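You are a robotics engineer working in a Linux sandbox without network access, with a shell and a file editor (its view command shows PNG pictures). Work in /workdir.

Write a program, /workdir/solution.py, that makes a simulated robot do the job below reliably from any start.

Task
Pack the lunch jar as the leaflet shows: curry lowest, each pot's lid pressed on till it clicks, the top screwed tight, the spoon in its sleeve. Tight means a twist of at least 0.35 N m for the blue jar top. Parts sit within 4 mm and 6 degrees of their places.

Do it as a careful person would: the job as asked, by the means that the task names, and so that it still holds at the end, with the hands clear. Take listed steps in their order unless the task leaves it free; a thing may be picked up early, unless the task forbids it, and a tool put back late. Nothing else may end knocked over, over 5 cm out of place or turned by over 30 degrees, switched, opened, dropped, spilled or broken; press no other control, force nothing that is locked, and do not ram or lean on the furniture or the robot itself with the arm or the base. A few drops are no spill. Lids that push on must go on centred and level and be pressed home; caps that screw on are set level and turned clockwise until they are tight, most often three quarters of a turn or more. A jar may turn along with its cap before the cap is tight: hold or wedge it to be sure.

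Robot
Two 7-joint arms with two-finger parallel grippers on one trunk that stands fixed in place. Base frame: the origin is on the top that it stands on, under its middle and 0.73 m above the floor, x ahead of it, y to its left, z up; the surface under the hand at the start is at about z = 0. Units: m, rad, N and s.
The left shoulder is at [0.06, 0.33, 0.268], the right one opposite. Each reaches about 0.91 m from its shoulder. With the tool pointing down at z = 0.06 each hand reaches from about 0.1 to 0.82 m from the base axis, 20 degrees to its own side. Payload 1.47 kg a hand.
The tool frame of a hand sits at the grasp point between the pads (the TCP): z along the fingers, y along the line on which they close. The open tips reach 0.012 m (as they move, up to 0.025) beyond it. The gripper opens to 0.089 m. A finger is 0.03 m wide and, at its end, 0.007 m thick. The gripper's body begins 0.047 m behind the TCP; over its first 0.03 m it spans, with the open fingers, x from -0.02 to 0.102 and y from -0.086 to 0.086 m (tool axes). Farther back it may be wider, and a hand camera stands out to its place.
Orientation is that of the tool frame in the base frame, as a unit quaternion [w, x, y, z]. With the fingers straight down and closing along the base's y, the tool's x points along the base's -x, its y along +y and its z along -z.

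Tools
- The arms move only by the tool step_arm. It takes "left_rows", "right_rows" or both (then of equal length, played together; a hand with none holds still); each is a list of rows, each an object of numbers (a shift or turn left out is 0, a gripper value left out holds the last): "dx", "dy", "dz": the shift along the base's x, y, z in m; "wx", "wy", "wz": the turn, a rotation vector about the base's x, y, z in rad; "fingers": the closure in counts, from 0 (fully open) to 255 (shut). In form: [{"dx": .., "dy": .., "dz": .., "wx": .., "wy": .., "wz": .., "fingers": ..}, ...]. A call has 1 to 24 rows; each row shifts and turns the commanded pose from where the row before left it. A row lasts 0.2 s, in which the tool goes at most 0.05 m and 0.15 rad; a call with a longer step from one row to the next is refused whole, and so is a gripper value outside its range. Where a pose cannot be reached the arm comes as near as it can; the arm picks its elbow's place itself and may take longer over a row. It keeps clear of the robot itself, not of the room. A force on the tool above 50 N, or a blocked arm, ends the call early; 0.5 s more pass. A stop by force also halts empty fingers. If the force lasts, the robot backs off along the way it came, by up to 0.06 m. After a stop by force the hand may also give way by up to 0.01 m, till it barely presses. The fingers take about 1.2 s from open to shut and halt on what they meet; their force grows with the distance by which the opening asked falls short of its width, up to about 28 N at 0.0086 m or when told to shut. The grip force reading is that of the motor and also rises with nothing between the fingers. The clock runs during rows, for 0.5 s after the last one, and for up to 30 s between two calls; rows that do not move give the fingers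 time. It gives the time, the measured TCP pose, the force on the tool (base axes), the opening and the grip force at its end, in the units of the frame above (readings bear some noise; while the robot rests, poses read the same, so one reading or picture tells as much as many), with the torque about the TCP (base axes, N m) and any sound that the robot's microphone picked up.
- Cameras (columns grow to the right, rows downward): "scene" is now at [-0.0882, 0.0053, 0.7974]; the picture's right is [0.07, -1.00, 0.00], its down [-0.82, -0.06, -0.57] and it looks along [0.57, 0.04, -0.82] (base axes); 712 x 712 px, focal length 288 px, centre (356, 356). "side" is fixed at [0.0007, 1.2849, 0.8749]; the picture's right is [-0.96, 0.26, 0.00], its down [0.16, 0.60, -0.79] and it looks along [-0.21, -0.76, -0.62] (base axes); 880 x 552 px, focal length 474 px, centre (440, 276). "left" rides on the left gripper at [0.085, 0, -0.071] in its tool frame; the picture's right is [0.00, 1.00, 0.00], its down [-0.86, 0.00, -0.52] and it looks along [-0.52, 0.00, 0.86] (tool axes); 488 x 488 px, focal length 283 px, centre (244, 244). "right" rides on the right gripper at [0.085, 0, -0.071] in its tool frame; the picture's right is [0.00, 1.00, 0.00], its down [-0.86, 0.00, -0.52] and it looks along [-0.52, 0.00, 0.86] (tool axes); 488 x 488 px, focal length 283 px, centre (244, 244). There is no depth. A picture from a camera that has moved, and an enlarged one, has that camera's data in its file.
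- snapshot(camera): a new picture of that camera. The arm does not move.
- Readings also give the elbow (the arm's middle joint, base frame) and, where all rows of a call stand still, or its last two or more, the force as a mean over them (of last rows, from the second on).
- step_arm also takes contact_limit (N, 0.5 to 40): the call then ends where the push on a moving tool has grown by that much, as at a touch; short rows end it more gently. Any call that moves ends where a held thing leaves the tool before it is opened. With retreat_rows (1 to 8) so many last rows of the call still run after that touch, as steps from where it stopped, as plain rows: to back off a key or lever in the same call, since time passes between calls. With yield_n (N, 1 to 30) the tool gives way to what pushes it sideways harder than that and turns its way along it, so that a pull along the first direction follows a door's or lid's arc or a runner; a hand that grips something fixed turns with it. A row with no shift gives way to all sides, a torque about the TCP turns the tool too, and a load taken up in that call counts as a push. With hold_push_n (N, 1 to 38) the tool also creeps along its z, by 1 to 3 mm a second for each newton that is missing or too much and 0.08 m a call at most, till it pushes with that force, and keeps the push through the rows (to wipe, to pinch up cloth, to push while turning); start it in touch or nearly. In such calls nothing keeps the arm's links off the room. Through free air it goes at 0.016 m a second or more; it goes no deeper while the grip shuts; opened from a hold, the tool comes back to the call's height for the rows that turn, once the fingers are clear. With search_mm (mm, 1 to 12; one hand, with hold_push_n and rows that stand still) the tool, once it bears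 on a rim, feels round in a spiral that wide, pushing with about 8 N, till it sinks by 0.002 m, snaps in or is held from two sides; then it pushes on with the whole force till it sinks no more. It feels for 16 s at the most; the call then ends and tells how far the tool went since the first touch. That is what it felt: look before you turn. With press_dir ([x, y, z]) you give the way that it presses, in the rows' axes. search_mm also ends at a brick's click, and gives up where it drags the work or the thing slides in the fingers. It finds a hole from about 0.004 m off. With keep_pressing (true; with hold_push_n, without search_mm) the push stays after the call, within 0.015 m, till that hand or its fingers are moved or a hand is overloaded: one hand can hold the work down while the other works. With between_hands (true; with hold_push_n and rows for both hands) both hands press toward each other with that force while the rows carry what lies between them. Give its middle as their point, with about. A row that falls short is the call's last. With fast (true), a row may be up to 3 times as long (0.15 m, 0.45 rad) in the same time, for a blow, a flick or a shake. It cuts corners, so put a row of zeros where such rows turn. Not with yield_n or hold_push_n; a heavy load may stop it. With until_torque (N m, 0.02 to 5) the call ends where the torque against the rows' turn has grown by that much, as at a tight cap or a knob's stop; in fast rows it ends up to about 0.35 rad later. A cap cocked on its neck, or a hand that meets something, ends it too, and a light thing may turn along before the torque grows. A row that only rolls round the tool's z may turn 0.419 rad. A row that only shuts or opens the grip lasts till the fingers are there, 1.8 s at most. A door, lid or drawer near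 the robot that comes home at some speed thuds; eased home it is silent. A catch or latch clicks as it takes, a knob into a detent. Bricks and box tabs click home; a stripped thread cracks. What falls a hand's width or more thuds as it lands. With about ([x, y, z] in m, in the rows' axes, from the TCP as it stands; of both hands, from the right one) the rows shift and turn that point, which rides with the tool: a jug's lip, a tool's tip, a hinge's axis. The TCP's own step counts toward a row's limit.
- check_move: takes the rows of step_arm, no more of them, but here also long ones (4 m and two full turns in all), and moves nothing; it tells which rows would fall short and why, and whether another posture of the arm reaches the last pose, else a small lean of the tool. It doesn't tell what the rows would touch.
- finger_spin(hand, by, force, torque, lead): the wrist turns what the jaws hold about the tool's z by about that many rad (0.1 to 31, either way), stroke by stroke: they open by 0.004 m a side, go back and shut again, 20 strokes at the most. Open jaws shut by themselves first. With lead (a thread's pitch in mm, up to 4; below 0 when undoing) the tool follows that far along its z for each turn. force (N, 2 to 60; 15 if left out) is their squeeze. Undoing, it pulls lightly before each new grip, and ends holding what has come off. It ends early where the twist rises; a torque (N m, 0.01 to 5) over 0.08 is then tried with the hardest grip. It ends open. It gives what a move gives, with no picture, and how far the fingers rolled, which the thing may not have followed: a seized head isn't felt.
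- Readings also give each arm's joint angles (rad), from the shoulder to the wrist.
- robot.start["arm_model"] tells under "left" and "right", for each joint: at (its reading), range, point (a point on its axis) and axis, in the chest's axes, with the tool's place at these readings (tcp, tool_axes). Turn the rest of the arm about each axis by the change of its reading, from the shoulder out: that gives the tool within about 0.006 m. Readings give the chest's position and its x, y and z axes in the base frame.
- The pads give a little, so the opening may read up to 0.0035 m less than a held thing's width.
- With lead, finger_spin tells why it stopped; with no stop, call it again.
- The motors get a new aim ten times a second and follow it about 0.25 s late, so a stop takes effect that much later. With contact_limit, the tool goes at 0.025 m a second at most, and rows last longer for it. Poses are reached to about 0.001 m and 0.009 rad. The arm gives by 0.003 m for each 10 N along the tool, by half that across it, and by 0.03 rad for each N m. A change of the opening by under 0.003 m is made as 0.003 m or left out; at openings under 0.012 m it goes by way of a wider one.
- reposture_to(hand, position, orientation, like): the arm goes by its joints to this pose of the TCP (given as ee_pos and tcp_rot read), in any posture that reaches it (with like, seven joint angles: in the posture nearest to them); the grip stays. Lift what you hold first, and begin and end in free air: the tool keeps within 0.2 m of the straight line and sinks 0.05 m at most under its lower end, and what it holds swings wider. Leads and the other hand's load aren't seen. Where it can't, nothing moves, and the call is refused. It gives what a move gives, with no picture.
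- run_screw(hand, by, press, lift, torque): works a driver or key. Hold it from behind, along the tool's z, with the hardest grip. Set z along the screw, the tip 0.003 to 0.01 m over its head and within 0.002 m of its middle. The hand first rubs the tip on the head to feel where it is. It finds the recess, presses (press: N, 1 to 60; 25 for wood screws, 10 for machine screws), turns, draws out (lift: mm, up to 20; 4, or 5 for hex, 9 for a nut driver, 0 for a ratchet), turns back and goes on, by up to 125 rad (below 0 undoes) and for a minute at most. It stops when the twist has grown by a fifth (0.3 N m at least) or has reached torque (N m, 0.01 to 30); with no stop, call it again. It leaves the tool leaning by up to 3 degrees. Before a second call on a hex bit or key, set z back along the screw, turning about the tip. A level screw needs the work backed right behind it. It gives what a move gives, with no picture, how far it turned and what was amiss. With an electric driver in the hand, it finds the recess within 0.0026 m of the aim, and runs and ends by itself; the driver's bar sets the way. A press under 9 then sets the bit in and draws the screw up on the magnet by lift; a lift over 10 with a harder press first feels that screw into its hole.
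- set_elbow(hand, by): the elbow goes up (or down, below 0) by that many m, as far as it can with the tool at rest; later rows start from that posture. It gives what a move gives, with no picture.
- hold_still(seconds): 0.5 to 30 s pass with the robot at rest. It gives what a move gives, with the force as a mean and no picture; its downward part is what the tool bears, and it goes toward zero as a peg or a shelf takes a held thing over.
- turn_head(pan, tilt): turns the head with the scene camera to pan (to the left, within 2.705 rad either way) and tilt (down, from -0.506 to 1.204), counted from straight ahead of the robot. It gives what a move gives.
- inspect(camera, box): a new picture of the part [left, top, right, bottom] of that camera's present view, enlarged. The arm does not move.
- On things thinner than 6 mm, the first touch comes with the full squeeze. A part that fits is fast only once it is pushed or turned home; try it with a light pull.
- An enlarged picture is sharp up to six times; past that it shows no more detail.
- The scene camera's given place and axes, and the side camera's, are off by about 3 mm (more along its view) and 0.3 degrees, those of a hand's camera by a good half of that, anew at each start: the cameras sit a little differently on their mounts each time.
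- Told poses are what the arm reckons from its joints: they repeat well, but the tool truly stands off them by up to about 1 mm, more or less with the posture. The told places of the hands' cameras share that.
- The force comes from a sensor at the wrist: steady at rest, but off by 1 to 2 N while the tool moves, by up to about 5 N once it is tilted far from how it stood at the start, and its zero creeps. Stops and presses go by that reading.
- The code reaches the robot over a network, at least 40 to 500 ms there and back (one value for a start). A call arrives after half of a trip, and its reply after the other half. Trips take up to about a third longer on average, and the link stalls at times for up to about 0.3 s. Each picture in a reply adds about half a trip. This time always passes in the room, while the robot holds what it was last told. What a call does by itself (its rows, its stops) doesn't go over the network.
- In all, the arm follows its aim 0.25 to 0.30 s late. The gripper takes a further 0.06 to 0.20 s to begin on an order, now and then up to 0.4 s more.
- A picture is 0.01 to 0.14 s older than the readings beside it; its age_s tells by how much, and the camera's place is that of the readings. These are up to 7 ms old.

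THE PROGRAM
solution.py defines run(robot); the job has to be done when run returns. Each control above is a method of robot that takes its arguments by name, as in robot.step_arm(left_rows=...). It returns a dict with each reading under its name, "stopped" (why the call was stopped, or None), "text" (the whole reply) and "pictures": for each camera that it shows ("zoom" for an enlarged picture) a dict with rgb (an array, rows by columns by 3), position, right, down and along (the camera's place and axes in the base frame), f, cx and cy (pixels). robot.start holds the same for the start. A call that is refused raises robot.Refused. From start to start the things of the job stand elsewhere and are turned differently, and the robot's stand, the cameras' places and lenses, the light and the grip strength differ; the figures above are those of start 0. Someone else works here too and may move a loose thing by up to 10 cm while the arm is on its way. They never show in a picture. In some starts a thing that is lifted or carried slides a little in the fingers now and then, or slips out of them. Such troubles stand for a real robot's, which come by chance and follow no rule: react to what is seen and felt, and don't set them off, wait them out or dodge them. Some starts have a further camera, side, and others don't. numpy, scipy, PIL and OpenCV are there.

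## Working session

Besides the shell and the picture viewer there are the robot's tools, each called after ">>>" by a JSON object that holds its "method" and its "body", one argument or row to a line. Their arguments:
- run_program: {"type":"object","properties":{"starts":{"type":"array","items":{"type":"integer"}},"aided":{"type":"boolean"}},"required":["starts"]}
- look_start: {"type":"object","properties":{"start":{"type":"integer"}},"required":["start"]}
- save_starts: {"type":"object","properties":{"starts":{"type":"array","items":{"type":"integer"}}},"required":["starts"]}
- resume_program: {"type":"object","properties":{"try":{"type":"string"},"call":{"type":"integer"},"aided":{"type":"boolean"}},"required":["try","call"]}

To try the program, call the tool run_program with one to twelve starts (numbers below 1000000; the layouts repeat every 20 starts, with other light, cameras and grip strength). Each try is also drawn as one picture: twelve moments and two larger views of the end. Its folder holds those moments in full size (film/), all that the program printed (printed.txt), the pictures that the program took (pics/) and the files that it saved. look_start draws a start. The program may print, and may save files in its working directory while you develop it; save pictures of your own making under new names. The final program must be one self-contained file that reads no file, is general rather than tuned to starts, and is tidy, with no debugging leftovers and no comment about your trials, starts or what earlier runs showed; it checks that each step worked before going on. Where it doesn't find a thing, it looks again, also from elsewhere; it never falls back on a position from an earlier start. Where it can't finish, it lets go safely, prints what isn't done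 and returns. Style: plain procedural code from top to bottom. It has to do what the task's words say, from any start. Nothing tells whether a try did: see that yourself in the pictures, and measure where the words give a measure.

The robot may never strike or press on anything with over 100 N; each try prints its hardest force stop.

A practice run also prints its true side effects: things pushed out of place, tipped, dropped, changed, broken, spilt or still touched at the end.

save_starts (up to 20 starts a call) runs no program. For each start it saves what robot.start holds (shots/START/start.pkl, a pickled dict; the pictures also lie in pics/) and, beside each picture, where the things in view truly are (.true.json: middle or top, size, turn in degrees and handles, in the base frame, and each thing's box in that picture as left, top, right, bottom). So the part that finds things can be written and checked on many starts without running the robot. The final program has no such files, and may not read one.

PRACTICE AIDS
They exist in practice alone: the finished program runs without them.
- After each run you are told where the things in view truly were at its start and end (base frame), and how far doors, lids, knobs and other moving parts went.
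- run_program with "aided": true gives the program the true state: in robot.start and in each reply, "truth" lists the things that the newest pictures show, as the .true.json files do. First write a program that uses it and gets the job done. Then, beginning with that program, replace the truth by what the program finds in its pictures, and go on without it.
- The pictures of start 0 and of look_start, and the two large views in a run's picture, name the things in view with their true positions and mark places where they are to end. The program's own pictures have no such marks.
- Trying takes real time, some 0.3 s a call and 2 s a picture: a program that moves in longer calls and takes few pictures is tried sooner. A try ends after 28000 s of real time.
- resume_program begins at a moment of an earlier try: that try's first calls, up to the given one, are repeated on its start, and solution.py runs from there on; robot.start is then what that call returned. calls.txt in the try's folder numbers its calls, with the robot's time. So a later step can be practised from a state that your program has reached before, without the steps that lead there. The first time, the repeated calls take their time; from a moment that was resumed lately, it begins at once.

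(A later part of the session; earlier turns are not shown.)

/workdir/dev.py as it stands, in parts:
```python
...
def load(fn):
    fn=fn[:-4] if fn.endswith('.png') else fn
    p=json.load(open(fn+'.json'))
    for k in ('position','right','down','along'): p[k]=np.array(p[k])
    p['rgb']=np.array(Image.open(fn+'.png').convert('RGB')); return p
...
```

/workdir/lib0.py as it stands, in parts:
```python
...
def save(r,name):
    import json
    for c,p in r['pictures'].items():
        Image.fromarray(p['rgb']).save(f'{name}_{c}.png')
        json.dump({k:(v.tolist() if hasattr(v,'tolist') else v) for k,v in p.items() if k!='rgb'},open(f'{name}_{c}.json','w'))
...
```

>>> {"method": "run_program", "body": {
  "starts": [114,115,116,117,118,119,129,130],
  "aided": true
}}

```text
start 114: the program ran to its end; ended at 87 s after 61 calls; force stops 0; side effects: none; picture: runs/016_start114/film.png
truly, at the start (base frame, m): lunch jar middle [0.265, -0.007, 0.064], turned -90.0 degrees; yellow curry pot middle [0.235, 0.125, 0.032], turned -90.0 degrees; green rice pot middle [0.416, 0.123, 0.03], turned -5.0 degrees; red relish pot middle [0.235, -0.145, 0.025], turned -90.0 degrees; lunch spoon middle [0.365, -0.264, 0.076], turned -90.0 degrees; yellow pot lid middle [0.221, 0.307, 0.019], turned 115.0 degrees; green pot lid middle [0.365, 0.25, 0.019], turned -90.0 degrees; red pot lid middle [0.195, -0.276, 0.019], turned -146.0 degrees; blue jar top middle [0.395, -0.178, 0.039], turned 115.0 degrees; lunch jar leaflet middle [0.577, 0.22, 0.133], turned -90.0 degrees; hand mill leaflet middle [0.577, -0.22, 0.133], turned -90.0 degrees; beech board middle [0.3, 0.0, 0.021], turned -90.0 degrees
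truly, at the end (base frame, m): lunch jar middle [0.265, -0.007, 0.064], turned -90.0 degrees; yellow curry pot middle [0.235, 0.125, 0.032], turned -90.0 degrees; green rice pot middle [0.416, 0.123, 0.03], turned -5.0 degrees; red relish pot middle [0.235, -0.145, 0.025], turned -90.0 degrees; lunch spoon middle [0.365, -0.264, 0.076], turned -90.0 degrees; yellow pot lid middle [0.221, 0.307, 0.019], turned 115.0 degrees; green pot lid middle [0.365, 0.25, 0.019], turned -90.0 degrees; red pot lid middle [0.195, -0.276, 0.019], turned -146.0 degrees; blue jar top middle [0.395, -0.178, 0.039], turned 115.0 degrees
left 2.1 [0.014, -0.382, -0.01, 1.545, -0.002, 1.974, -1.567]
right 4.5 [0.009, -0.38, -0.005, 1.543, 0.002, 1.977, -1.569]
['beech board', 'blue jar top', 'green pot lid', 'green rice pot', 'hand mill leaflet', 'lunch jar', 'lunch jar leaflet', 'lunch spoon', 'red pot lid', 'red relish pot', 'yellow curry pot', 'yellow pot lid']
jar 11.1 [-0.0001 -0.0004  0.0005] [ 0.    0.    0.   -0.   -0.   -0.    0.01]
jar 14.5 [-0.0001 -0.0004 -0.0004] [-0.04  0.    0.04 -0.    0.01  0.   -0.01]
jar 17.9 [-0.0002  0.0001  0.0001] [-0.06 -0.    0.05  0.    0.02 -0.   -0.02]
red relish pot left 0.0 22.2 [0.0951, 0.2478, 0.5519] every row is in reach
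lunch spoon left 0.0 27.6 [0.1698, 0.1139, 0.442] every row is in reach
red pot lid left 2.5 34.5 [0.1361, 0.145, 0.4889] every row is in reach
jar 47.6 [ 0.0001 -0.0003  0.0001] [ 0.01  0.   -0.01 -0.   -0.    0.    0.  ]
jar 51.1 [ 0.0003 -0.0003 -0.0003] [-0.03  0.    0.03 -0.    0.01 -0.   -0.  ]
jar 54.5 [ 0.0002  0.     -0.0002] [-0.07 -0.    0.06  0.    0.02 -0.   -0.02]
yellow curry pot right 1.2 58.0 [0.088, -0.2641, 0.5571] every row is in reach
green rice pot right 0.1 64.4 [0.1579, -0.212, 0.5231] every row is in reach
yellow pot lid right 1.3 70.6 [0.134, -0.1101, 0.4542] every row is in reach
green pot lid right 0.0 75.7 [0.1679, -0.1289, 0.459] every row is in reach
blue jar top right 0.0 81.9 [0.0181, -0.348, 0.5619] every row is in reach

start 115: the program ran to its end; ended at 102 s after 57 calls; force stops 0; side effects: none; picture: runs/016_start115/film.png
truly, at the start (base frame, m): lunch jar middle [0.314, -0.05, 0.064], turned -88.0 degrees; yellow curry pot middle [0.281, 0.081, 0.032], turned -88.0 degrees; green rice pot middle [0.446, 0.035, 0.03], turned 13.0 degrees; red relish pot middle [0.288, -0.189, 0.025], turned -88.0 degrees; lunch spoon middle [0.421, -0.305, 0.076], turned -88.0 degrees; yellow pot lid middle [0.205, 0.191, 0.017], turned 81.0 degrees; green pot lid middle [0.349, 0.255, 0.019], turned -174.0 degrees; red pot lid middle [0.253, -0.362, 0.019], turned -106.0 degrees; blue jar top middle [0.453, -0.124, 0.039], turned -168.0 degrees; beech board middle [0.349, -0.042, 0.021], turned -88.0 degrees; lunch jar leaflet middle [0.63, 0.182, 0.133], turned -89.0 degrees; hand mill leaflet middle [0.627, -0.27, 0.133], turned -90.0 degrees
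truly, at the end (base frame, m): lunch jar middle [0.314, -0.05, 0.064], turned -88.0 degrees; yellow curry pot middle [0.281, 0.081, 0.032], turned -88.0 degrees; green rice pot middle [0.446, 0.035, 0.03], turned 13.0 degrees; red relish pot middle [0.288, -0.189, 0.025], turned -88.0 degrees; lunch spoon middle [0.421, -0.305, 0.076], turned -88.0 degrees; yellow pot lid middle [0.205, 0.191, 0.017], turned 81.0 degrees; green pot lid middle [0.349, 0.255, 0.019], turned -174.0 degrees; red pot lid middle [0.253, -0.362, 0.019], turned -106.0 degrees; blue jar top middle [0.453, -0.124, 0.039], turned -168.0 degrees
left 2.3 [0.016, -0.38, -0.012, 1.543, -0.002, 1.977, -1.562]
right 4.6 [0.01, -0.375, -0.005, 1.538, -0.003, 1.983, -1.566]
['beech board', 'blue jar top', 'green pot lid', 'green rice pot', 'hand mill leaflet', 'lunch jar', 'lunch jar leaflet', 'lunch spoon', 'red pot lid', 'red relish pot', 'yellow curry pot', 'yellow pot lid']
jar 13.0 [-0.0005 -0.0002 -0.0003] [-0.06 -0.    0.06  0.    0.    0.    0.  ]
jar 17.4 [ 0.      0.     -0.0005] [-0.15 -0.    0.14  0.    0.01 -0.   -0.01]
jar 21.6 [-0.0002  0.0001 -0.0003] [-0.23 -0.01  0.22  0.01  0.02 -0.01 -0.01]
green rice pot left 0.0 26.2 [0.117, 0.288, 0.5569] every row is in reach
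red relish pot left 0.0 33.6 [0.1219, 0.198, 0.528] every row is in reach
green pot lid left 0.0 41.8 [-0.0582, 0.3591, 0.54] every row is in reach
red pot lid reposture_to was refused: it found no way there; nothing moved
blue jar top left 0.0 50.9 [0.1761, 0.198, 0.5079] every row is in reach
jar 63.4 [-0.0005  0.0006 -0.0003] [-0.02  0.    0.02 -0.    0.    0.    0.  ]
jar 67.7 [-0.0005  0.0002 -0.0003] [-0.04  0.    0.04 -0.    0.01  0.   -0.  ]
jar 72.1 [-0.0001 -0.0001 -0.0002] [-0.08 -0.    0.08  0.    0.03 -0.   -0.02]
yellow curry pot right 1.2 77.8 [0.0849, -0.2829, 0.561] every row is in reach
lunch spoon right 0.1 86.6 [0.0071, -0.334, 0.5609] every row is in reach
yellow pot lid right 0.0 93.9 [0.1082, -0.217, 0.539] every row is in reach

start 116: the program ran to its end; ended at 88 s after 58 calls; force stops 0; side effects: none; picture: runs/016_start116/film.png
truly, at the start (base frame, m): lunch jar middle [0.315, 0.043, 0.064], turned -90.0 degrees; yellow curry pot middle [0.285, 0.175, 0.032], turned -90.0 degrees; green rice pot middle [0.457, 0.092, 0.03], turned 160.0 degrees; red relish pot middle [0.285, -0.095, 0.025], turned -90.0 degrees; lunch spoon middle [0.415, -0.214, 0.076], turned -90.0 degrees; yellow pot lid middle [0.281, 0.357, 0.019], turned -150.0 degrees; green pot lid middle [0.439, 0.292, 0.019], turned 147.0 degrees; red pot lid middle [0.236, -0.24, 0.019], turned -91.0 degrees; blue jar top middle [0.428, -0.097, 0.039], turned 4.0 degrees; lunch jar leaflet middle [0.627, 0.27, 0.133], turned -90.0 degrees; beech board middle [0.35, 0.05, 0.021], turned -90.0 degrees; hand mill leaflet middle [0.627, -0.17, 0.133], turned -90.0 degrees
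truly, at the end (base frame, m): lunch jar middle [0.315, 0.043, 0.064], turned -90.0 degrees; yellow curry pot middle [0.285, 0.175, 0.032], turned -90.0 degrees; green rice pot middle [0.457, 0.092, 0.03], turned 160.0 degrees; red relish pot middle [0.285, -0.095, 0.025], turned -90.0 degrees; lunch spoon middle [0.415, -0.214, 0.076], turned -90.0 degrees; yellow pot lid middle [0.281, 0.357, 0.019], turned -150.0 degrees; green pot lid middle [0.439, 0.292, 0.019], turned 147.0 degrees; red pot lid middle [0.236, -0.24, 0.019], turned -91.0 degrees; blue jar top middle [0.428, -0.097, 0.039], turned 4.0 degrees
left 2.2 [0.019, -0.384, -0.016, 1.546, -0.002, 1.974, -1.566]
right 4.4 [0.014, -0.379, -0.01, 1.541, -0.003, 1.979, -1.566]
['beech board', 'blue jar top', 'green pot lid', 'green rice pot', 'hand mill leaflet', 'lunch jar', 'lunch jar leaflet', 'lunch spoon', 'red pot lid', 'red relish pot', 'yellow curry pot', 'yellow pot lid']
jar 11.4 [-0.0003  0.0004 -0.0006] [-0.02 -0.    0.01  0.    0.   -0.   -0.  ]
jar 15.1 [ 0.0001 -0.0001 -0.0006] [-0.04  0.    0.04 -0.    0.01  0.   -0.01]
jar 18.8 [ 0.0005 -0.0004 -0.0003] [-0.06  0.    0.05 -0.    0.02 -0.   -0.01]
green rice pot left 0.5 23.0 [0.1021, 0.305, 0.5622] every row is in reach
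red relish pot left 0.0 29.0 [0.092, 0.274, 0.5589] every row is in reach
lunch spoon left 0.0 35.7 [0.185, 0.145, 0.465] every row is in reach
green pot lid left 0.1 43.3 [0.0268, 0.3348, 0.564] every row is in reach
red pot lid left 0.0 51.7 [0.1328, 0.1722, 0.5099] every row is in reach
blue jar top left 0.0 57.4 [0.1551, 0.224, 0.529] every row is in reach
jar 68.2 [ 0.0002 -0.0008  0.0005] [-0.08 -0.    0.08  0.    0.   -0.   -0.  ]
jar 71.9 [ 0.0007 -0.0005  0.0001] [-0.15  0.    0.14 -0.01  0.    0.01 -0.  ]
jar 75.6 [ 0.0004 -0.0006 -0.0002] [-0.21  0.    0.2  -0.    0.01  0.   -0.01]
yellow curry pot right 1.2 79.7 [0.1171, -0.2102, 0.535] every row is in reach
yellow pot lid reposture_to was refused: it found no way there; nothing moved

start 117: the program ran to its end; ended at 89 s after 61 calls; force stops 0; side effects: none; picture: runs/016_start117/film.png
truly, at the start (base frame, m): lunch jar middle [0.264, 0.035, 0.064], turned -90.0 degrees; yellow curry pot middle [0.233, 0.167, 0.032], turned -90.0 degrees; green rice pot middle [0.409, 0.135, 0.03], turned -104.0 degrees; red relish pot middle [0.234, -0.103, 0.025], turned -90.0 degrees; lunch spoon middle [0.365, -0.221, 0.076], turned -90.0 degrees; yellow pot lid middle [0.234, 0.311, 0.019], turned -93.0 degrees; green pot lid middle [0.397, 0.314, 0.019], turned 5.0 degrees; red pot lid middle [0.187, -0.245, 0.019], turned 132.0 degrees; blue jar top middle [0.364, -0.102, 0.039], turned -90.0 degrees; lunch jar leaflet middle [0.577, 0.27, 0.133], turned -90.0 degrees; hand mill leaflet middle [0.577, -0.17, 0.133], turned -90.0 degrees; beech board middle [0.298, 0.043, 0.021], turned -90.0 degrees
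truly, at the end (base frame, m): lunch jar middle [0.264, 0.035, 0.064], turned -90.0 degrees; yellow curry pot middle [0.233, 0.167, 0.032], turned -90.0 degrees; green rice pot middle [0.409, 0.135, 0.03], turned -104.0 degrees; red relish pot middle [0.234, -0.103, 0.025], turned -90.0 degrees; lunch spoon middle [0.365, -0.221, 0.076], turned -90.0 degrees; yellow pot lid middle [0.234, 0.311, 0.019], turned -93.0 degrees; green pot lid middle [0.397, 0.314, 0.019], turned 5.0 degrees; red pot lid middle [0.187, -0.245, 0.019], turned 132.0 degrees; blue jar top middle [0.364, -0.102, 0.039], turned -90.0 degrees
left 2.5 [0.017, -0.379, -0.012, 1.541, -0.003, 1.979, -1.566]
right 4.5 [0.016, -0.38, -0.012, 1.545, -0.002, 1.976, -1.567]
['beech board', 'blue jar top', 'green pot lid', 'green rice pot', 'hand mill leaflet', 'lunch jar', 'lunch jar leaflet', 'lunch spoon', 'red pot lid', 'red relish pot', 'yellow curry pot', 'yellow pot lid']
jar 11.0 [-0.0005  0.0002  0.0001] [-0.01 -0.    0.01  0.    0.   -0.    0.  ]
jar 14.5 [ 0.      0.0001 -0.0003] [ 0.02  0.   -0.02 -0.   -0.01 -0.    0.  ]
jar 18.1 [-0.0005  0.0001  0.0001] [-0.06 -0.    0.06 -0.    0.02  0.   -0.02]
red relish pot left 0.0 22.5 [0.0801, 0.2809, 0.561] every row is in reach
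lunch spoon left 0.0 27.9 [0.158, 0.1501, 0.484] every row is in reach
green pot lid left 1.1 34.0 [0.006, 0.4759, 0.5221] every row is in reach
red pot lid left 1.1 42.4 [0.134, 0.176, 0.5119] every row is in reach
jar 54.5 [ 0.0008 -0.0008  0.0007] [ 0. -0. -0. -0.  0.  0. -0.]
jar 58.1 [0.     0.     0.0001] [-0.06  0.    0.05 -0.    0.01  0.   -0.  ]
jar 62.4 [-0.0001  0.     -0.0003] [-0.13 -0.    0.13  0.    0.02 -0.   -0.02]
yellow curry pot right 1.2 66.0 [0.099, -0.229, 0.545] every row is in reach
green rice pot right 0.0 70.5 [0.157, -0.2031, 0.5191] every row is in reach
yellow pot lid right 0.0 75.7 [0.1389, -0.104, 0.4449] every row is in reach
blue jar top right 0.0 82.2 [0.0359, -0.3541, 0.564] every row is in reach

start 118: the program ran to its end; ended at 80 s after 61 calls; force stops 0; side effects: none; picture: runs/016_start118/film.png
truly, at the start (base frame, m): lunch jar middle [0.265, -0.057, 0.064], turned -90.0 degrees; yellow curry pot middle [0.235, 0.075, 0.032], turned -90.0 degrees; green rice pot middle [0.365, 0.075, 0.03], turned -90.0 degrees; red relish pot middle [0.235, -0.195, 0.025], turned -90.0 degrees; lunch spoon middle [0.365, -0.314, 0.076], turned -90.0 degrees; yellow pot lid middle [0.261, 0.262, 0.019], turned 172.0 degrees; green pot lid middle [0.41, 0.266, 0.019], turned -12.0 degrees; red pot lid middle [0.235, -0.318, 0.019], turned -90.0 degrees; blue jar top middle [0.366, -0.223, 0.039], turned 21.0 degrees; lunch jar leaflet middle [0.577, 0.17, 0.133], turned -90.0 degrees; beech board middle [0.3, -0.05, 0.021], turned -90.0 degrees; hand mill leaflet middle [0.577, -0.27, 0.133], turned -90.0 degrees
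truly, at the end (base frame, m): lunch jar middle [0.265, -0.057, 0.064], turned -90.0 degrees; yellow curry pot middle [0.235, 0.075, 0.032], turned -90.0 degrees; green rice pot middle [0.365, 0.075, 0.03], turned -90.0 degrees; red relish pot middle [0.235, -0.195, 0.025], turned -90.0 degrees; lunch spoon middle [0.365, -0.314, 0.076], turned -90.0 degrees; yellow pot lid middle [0.261, 0.262, 0.019], turned 172.0 degrees; green pot lid middle [0.41, 0.266, 0.019], turned -12.0 degrees; red pot lid middle [0.235, -0.318, 0.019], turned -90.0 degrees; blue jar top middle [0.366, -0.223, 0.039], turned 21.0 degrees
left 1.8 [0.01, -0.382, -0.007, 1.545, -0.003, 1.976, -1.562]
right 3.8 [0.017, -0.377, -0.01, 1.539, -0.005, 1.981, -1.564]
['beech board', 'blue jar top', 'green pot lid', 'green rice pot', 'hand mill leaflet', 'lunch jar', 'lunch jar leaflet', 'lunch spoon', 'red pot lid', 'red relish pot', 'yellow curry pot', 'yellow pot lid']
jar 10.4 [ 0.0012  0.0002 -0.0002] [ 0.01  0.   -0.01 -0.   -0.01 -0.    0.  ]
jar 14.4 [-0.0002  0.0002 -0.0001] [-0.13  0.    0.13 -0.    0.02  0.01 -0.02]
jar 17.6 [-0.0004  0.0003 -0.0005] [-0.16 -0.    0.15  0.    0.02  0.   -0.02]
green rice pot left 0.0 21.1 [0.0478, 0.3411, 0.5651] every row is in reach
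red relish pot left 0.0 25.7 [0.105, 0.2048, 0.534] every row is in reach
red pot lid left 0.0 30.3 [0.139, 0.0969, 0.4361] every row is in reach
jar 40.4 [-0.0008 -0.0001  0.    ] [ 0.01  0.   -0.01 -0.   -0.    0.    0.01]
jar 43.6 [ 0.     -0.0003 -0.0003] [-0.  0.  0. -0. -0.  0.  0.]
jar 46.8 [-0.0002 -0.0001  0.0002] [-0.03 -0.01  0.02  0.    0.01  0.   -0.01]
yellow curry pot right 1.2 50.2 [0.0669, -0.3017, 0.5639] every row is in reach
lunch spoon right 0.1 55.4 [-0.054, -0.3321, 0.5431] every row is in reach
yellow pot lid right 0.0 60.5 [0.126, -0.1442, 0.4909] every row is in reach
green pot lid right 0.3 69.1 [0.203, -0.0931, 0.379] every row is in reach
blue jar top right 0.0 75.5 [-0.0281, -0.3631, 0.551] every row is in reach

start 119: the program ran to its end; ended at 103 s after 61 calls; force stops 0; side effects: none; picture: runs/016_start119/film.png
truly, at the start (base frame, m): lunch jar middle [0.315, -0.057, 0.064], turned -90.0 degrees; yellow curry pot middle [0.285, 0.075, 0.032], turned -90.0 degrees; green rice pot middle [0.45, 0.014, 0.03], turned -79.0 degrees; red relish pot middle [0.285, -0.195, 0.025], turned -90.0 degrees; lunch spoon middle [0.415, -0.314, 0.076], turned -90.0 degrees; yellow pot lid middle [0.257, 0.237, 0.019], turned 167.0 degrees; green pot lid middle [0.425, 0.273, 0.019], turned -106.0 degrees; red pot lid middle [0.275, -0.366, 0.019], turned 127.0 degrees; blue jar top middle [0.46, -0.105, 0.039], turned -179.0 degrees; lunch jar leaflet middle [0.627, 0.17, 0.133], turned -90.0 degrees; beech board middle [0.35, -0.05, 0.021], turned -90.0 degrees; hand mill leaflet middle [0.627, -0.27, 0.133], turned -90.0 degrees
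truly, at the end (base frame, m): lunch jar middle [0.315, -0.057, 0.064], turned -90.0 degrees; yellow curry pot middle [0.285, 0.075, 0.032], turned -90.0 degrees; green rice pot middle [0.45, 0.014, 0.03], turned -79.0 degrees; red relish pot middle [0.285, -0.195, 0.025], turned -90.0 degrees; lunch spoon middle [0.415, -0.314, 0.076], turned -90.0 degrees; yellow pot lid middle [0.257, 0.237, 0.019], turned 167.0 degrees; green pot lid middle [0.425, 0.273, 0.019], turned -106.0 degrees; red pot lid middle [0.275, -0.366, 0.019], turned 127.0 degrees; blue jar top middle [0.46, -0.105, 0.039], turned -179.0 degrees
left 2.1 [0.007, -0.379, -0.007, 1.541, 0.0, 1.979, -1.571]
right 4.5 [0.012, -0.379, -0.009, 1.541, 0.0, 1.979, -1.569]
['beech board', 'blue jar top', 'green pot lid', 'green rice pot', 'hand mill leaflet', 'lunch jar', 'lunch jar leaflet', 'lunch spoon', 'red pot lid', 'red relish pot', 'yellow curry pot', 'yellow pot lid']
jar 12.5 [-0.0002  0.     -0.0002] [-0.09  0.    0.09 -0.    0.01  0.   -0.01]
jar 16.6 [-0.0002 -0.0003 -0.0003] [-0.15  0.    0.15 -0.    0.01  0.   -0.  ]
jar 20.7 [-0.0003 -0.0002 -0.0003] [-0.21 -0.    0.21 -0.    0.01  0.   -0.  ]
green rice pot left 0.0 25.1 [0.129, 0.2792, 0.553] every row is in reach
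red relish pot left 0.0 31.2 [0.1209, 0.193, 0.525] every row is in reach
green pot lid left 0.0 39.3 [0.0152, 0.336, 0.5619] every row is in reach
blue jar top left 0.0 47.1 [0.1751, 0.2079, 0.514] every row is in reach
jar 58.4 [-0.0004  0.0004 -0.0002] [-0.01  0.    0.01 -0.    0.    0.    0.  ]
jar 62.5 [-0.0003  0.     -0.0002] [-0.04 -0.    0.04  0.    0.01 -0.   -0.01]
jar 66.6 [-0.0001  0.0002 -0.0001] [-0.06 -0.    0.06  0.    0.02 -0.   -0.02]
yellow curry pot right 1.2 70.9 [0.0841, -0.287, 0.562] every row is in reach
lunch spoon right 0.1 78.3 [0.0002, -0.3311, 0.5599] every row is in reach
yellow pot lid right 0.0 85.3 [0.1189, -0.1649, 0.5091] every row is in reach
red pot lid right 1.8 94.0 [-0.1249, -0.214, 0.471] every row is in reach

start 129: the program ran to its end; ended at 81 s after 61 calls; force stops 0; side effects: none; picture: runs/016_start129/film.png
truly, at the start (base frame, m): lunch jar middle [0.265, 0.093, 0.064], turned -90.0 degrees; yellow curry pot middle [0.235, 0.225, 0.032], turned -90.0 degrees; green rice pot middle [0.4, 0.202, 0.03], turned -145.0 degrees; red relish pot middle [0.235, -0.045, 0.025], turned -90.0 degrees; lunch spoon middle [0.365, -0.164, 0.076], turned -90.0 degrees; yellow pot lid middle [0.201, 0.408, 0.019], turned -54.0 degrees; green pot lid middle [0.341, 0.417, 0.019], turned -61.0 degrees; red pot lid middle [0.272, -0.182, 0.019], turned -69.0 degrees; blue jar top middle [0.365, -0.045, 0.039], turned -90.0 degrees; lunch jar leaflet middle [0.577, 0.32, 0.133], turned -90.0 degrees; hand mill leaflet middle [0.577, -0.12, 0.133], turned -90.0 degrees; beech board middle [0.3, 0.1, 0.021], turned -90.0 degrees
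truly, at the end (base frame, m): lunch jar middle [0.265, 0.093, 0.064], turned -90.0 degrees; yellow curry pot middle [0.235, 0.225, 0.032], turned -90.0 degrees; green rice pot middle [0.4, 0.202, 0.03], turned -145.0 degrees; red relish pot middle [0.235, -0.045, 0.025], turned -90.0 degrees; lunch spoon middle [0.365, -0.164, 0.076], turned -90.0 degrees; yellow pot lid middle [0.201, 0.408, 0.019], turned -54.0 degrees; green pot lid middle [0.341, 0.417, 0.019], turned -61.0 degrees; red pot lid middle [0.272, -0.182, 0.019], turned -69.0 degrees; blue jar top middle [0.365, -0.045, 0.039], turned -90.0 degrees
left 5.6 [-0.003, -0.379, 0.002, 1.541, 0.0, 1.977, -1.573]
right 7.5 [0.017, -0.377, -0.01, 1.538, -0.007, 1.981, -1.56]
['beech board', 'blue jar top', 'green pot lid', 'green rice pot', 'hand mill leaflet', 'lunch jar', 'lunch jar leaflet', 'lunch spoon', 'red pot lid', 'red relish pot', 'yellow curry pot', 'yellow pot lid']
jar 13.5 [-0.0002  0.0002 -0.0005] [ 0.  0. -0. -0. -0.  0. -0.]
jar 16.9 [-0.0001  0.0001 -0.0002] [-0.04 -0.    0.04 -0.    0.02 -0.   -0.03]
jar 20.1 [-0.0001  0.     -0.0004] [-0.05 -0.    0.04 -0.    0.02 -0.   -0.02]
red relish pot left 0.0 24.3 [0.061, 0.3289, 0.5659] every row is in reach
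lunch spoon left 0.0 29.1 [0.1412, 0.1949, 0.5211] every row is in reach
yellow pot lid left 6.6 34.1 [-0.18, 0.4701, 0.3749] every row is in reach
green pot lid left 0.1 39.1 [-0.06, 0.293, 0.538] every row is in reach
red pot lid left 2.1 45.8 [0.1129, 0.2071, 0.5338] every row is in reach
jar 56.4 [-0.0003  0.     -0.0004] [-0.12 -0.    0.12  0.   -0.01 -0.    0.01]
jar 59.7 [-0.0001  0.     -0.0005] [-0.14 -0.    0.14 -0.   -0.    0.    0.  ]
jar 63.0 [-0.0005 -0.0001 -0.0001] [-0.15 -0.    0.15 -0.   -0.    0.    0.  ]
yellow curry pot right 1.2 66.2 [0.1291, -0.1849, 0.519] every row is in reach
green rice pot right 0.0 70.0 [0.1729, -0.158, 0.4829] every row is in reach
blue jar top right 0.0 74.9 [0.062, -0.3258, 0.5659] every row is in reach

start 130: the program ran to its end; ended at 109 s after 61 calls; force stops 0; side effects: none; picture: runs/016_start130/film.png
truly, at the start (base frame, m): lunch jar middle [0.342, -0.048, 0.064], turned -87.0 degrees; yellow curry pot middle [0.283, 0.092, 0.032], turned -89.0 degrees; green rice pot middle [0.413, 0.094, 0.03], turned -89.0 degrees; red relish pot middle [0.287, -0.178, 0.025], turned -89.0 degrees; lunch spoon middle [0.418, -0.296, 0.076], turned -89.0 degrees; yellow pot lid middle [0.282, 0.217, 0.019], turned -89.0 degrees; green pot lid middle [0.432, 0.249, 0.019], turned 108.0 degrees; red pot lid middle [0.216, -0.301, 0.017], turned -121.0 degrees; blue jar top middle [0.417, -0.176, 0.039], turned -89.0 degrees; lunch jar leaflet middle [0.611, 0.186, 0.133], turned -92.0 degrees; beech board middle [0.35, -0.032, 0.021], turned -89.0 degrees; hand mill leaflet middle [0.627, -0.27, 0.133], turned -90.0 degrees
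truly, at the end (base frame, m): lunch jar middle [0.342, -0.048, 0.064], turned -87.0 degrees; yellow curry pot middle [0.283, 0.092, 0.032], turned -89.0 degrees; green rice pot middle [0.413, 0.094, 0.03], turned -89.0 degrees; red relish pot middle [0.287, -0.178, 0.025], turned -89.0 degrees; lunch spoon middle [0.418, -0.296, 0.076], turned -89.0 degrees; yellow pot lid middle [0.282, 0.217, 0.019], turned -89.0 degrees; green pot lid middle [0.432, 0.249, 0.019], turned 108.0 degrees; red pot lid middle [0.216, -0.301, 0.017], turned -121.0 degrees; blue jar top middle [0.417, -0.176, 0.039], turned -89.0 degrees
left 2.1 [0.017, -0.382, -0.01, 1.546, -0.005, 1.974, -1.564]
right 4.6 [0.019, -0.379, -0.014, 1.541, -0.002, 1.976, -1.566]
['beech board', 'blue jar top', 'green pot lid', 'green rice pot', 'hand mill leaflet', 'lunch jar', 'lunch jar leaflet', 'lunch spoon', 'red pot lid', 'red relish pot', 'yellow curry pot', 'yellow pot lid']
jar 13.2 [-0.0001 -0.0004  0.0001] [-0.13  0.    0.13 -0.   -0.    0.    0.  ]
jar 17.5 [-0.0003 -0.0001  0.0001] [-0.16  0.    0.16 -0.    0.    0.   -0.  ]
jar 21.9 [ 0.0003  0.0003 -0.0007] [-0.19  0.    0.19 -0.    0.    0.    0.  ]
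red relish pot left 0.0 27.2 [0.1209, 0.2077, 0.533] every row is in reach
red pot lid left 1.7 35.2 [0.1239, 0.101, 0.4469] every row is in reach
jar 48.5 [0.0001 0.0002 0.    ] [-0.02  0.    0.02 -0.    0.    0.    0.  ]
jar 52.9 [ 0.0003 -0.0001  0.0003] [-0.02  0.    0.02 -0.    0.    0.   -0.  ]
jar 57.2 [-0.0002 -0.0001  0.    ] [-0.08  0.    0.08 -0.    0.02  0.   -0.01]
yellow curry pot right 0.0 60.7 [0.0909, -0.2751, 0.5589] every row is in reach
green rice pot right 0.0 68.0 [0.1458, -0.2309, 0.5349] every row is in reach
lunch spoon right 0.1 76.6 [0.003, -0.334, 0.56] every row is in reach
yellow pot lid right 0.0 84.3 [0.1231, -0.1759, 0.5149] every row is in reach
green pot lid right 0.0 91.9 [0.208, -0.104, 0.3931] every row is in reach
blue jar top right 0.2 100.9 [0.0372, -0.342, 0.565] every row is in reach
```

```bash
cd /workdir
cat > data.py <<'EOF'
import pickle,glob,numpy as np
def alldata():
    out={}
    for f in sorted(glob.glob('/workdir/runs/01[456]_*/data.pkl')):
        s=int(f.split('start')[1].split('/')[0]); out[s]=pickle.load(open(f,'rb'))
    return out
EOF
python - <<'EOF'
from data import *
from PIL import Image
A=alldata(); print(list(A))
d=A[102][1]; print({k:(v if k!='rgb' else v.shape) for k,v in d['pic'].items()})
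ims=[Image.fromarray(A[s][1]['pic']['rgb']) for s in (102,9,112,115,107,119)]
w,h=ims[0].size
W=Image.new('RGB',(2*w,3*h))
for k,i in enumerate(ims): W.paste(i,((k%2)*w,(k//2)*h))
W.save('pics/sv.png'); print(W.size)
EOF
```

```text
[10, 9, 100, 101, 102, 103, 104, 105, 106, 107, 108, 111, 112, 113, 114, 115, 116, 117, 118, 119, 129, 130]
{'position': array([-0.0968, -0.    ,  0.7882]), 'right': array([-3.e-04, -1.e+00,  0.e+00]), 'down': array([-8.909e-01,  2.000e-04, -4.543e-01]), 'along': array([ 4.543e-01, -1.000e-04, -8.909e-01]), 'f': 539.4, 'cx': 363.6, 'cy': 365.3, 'age_s': 0.021, 'rgb': (712, 712, 3)}
(1424, 2136)
```

View /workdir/pics/sv.png

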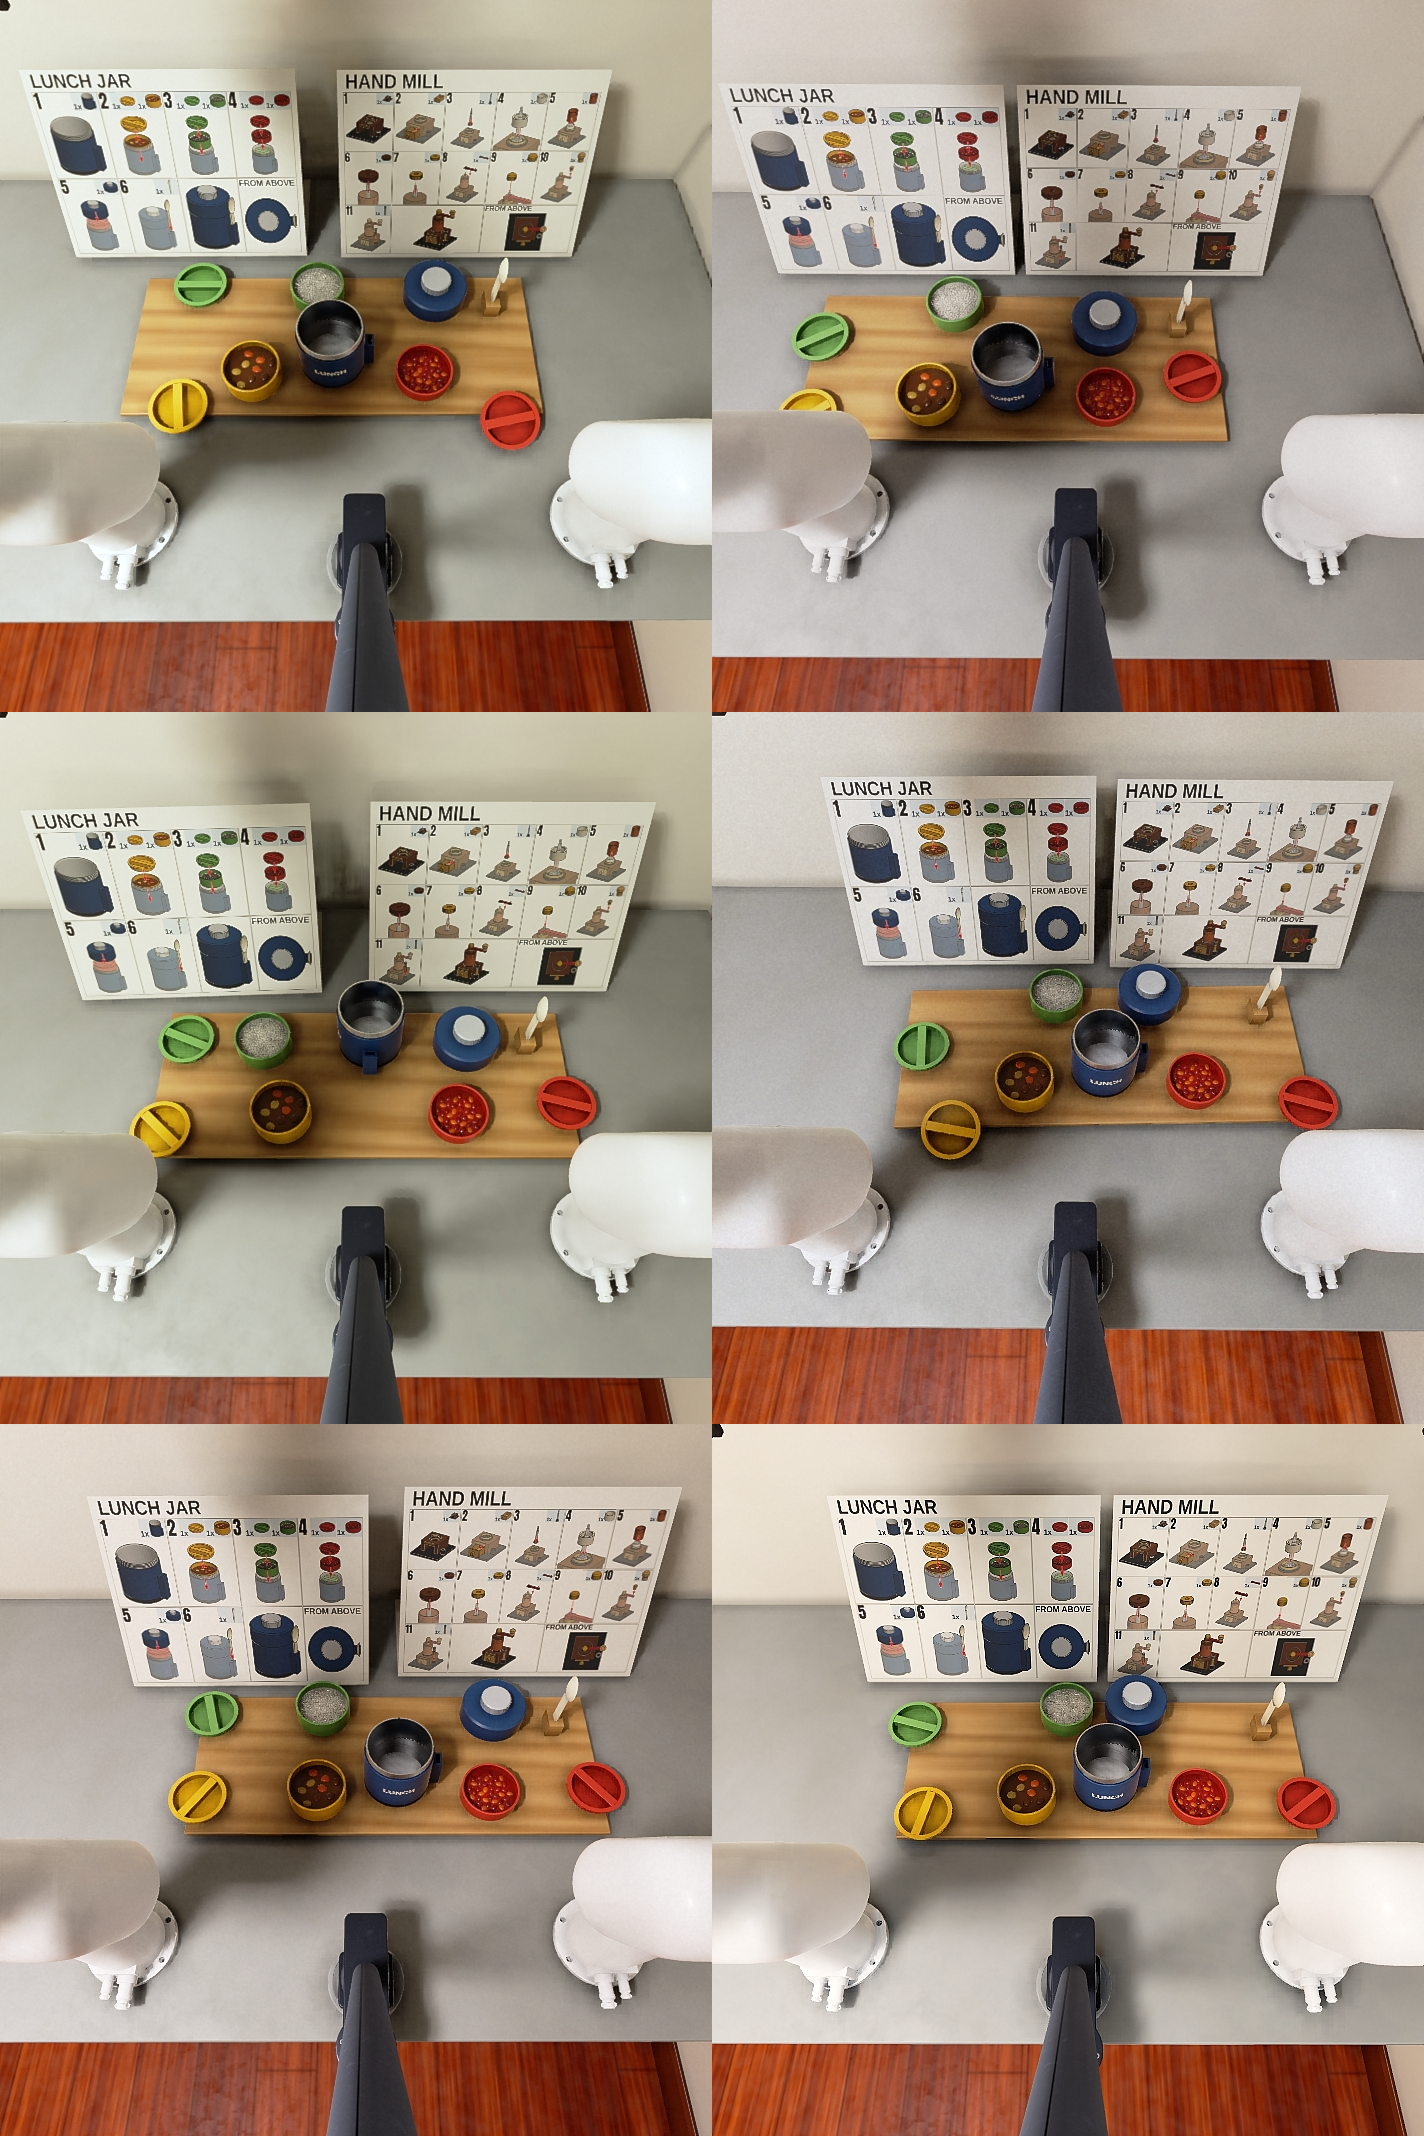

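View /workdir/runs/016_start130/film.png

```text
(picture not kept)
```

```bash
cd /workdir && python - <<'EOF'
from data import *
from PIL import Image
A=alldata()
def sheet(fn,items,cols=4,sz=488):
    rows=(len(items)+cols-1)//cols
    W=Image.new('RGB',(cols*sz,rows*sz))
    for k,d in enumerate(items): W.paste(Image.fromarray(d['pic']['rgb']).resize((sz,sz)),((k%cols)*sz,(k//cols)*sz))
    W.save(fn)
sheet('pics/h1.png',[d for d in A[102][2:] ][2:14],4,440)
EOF
```

```text
(no output)
```

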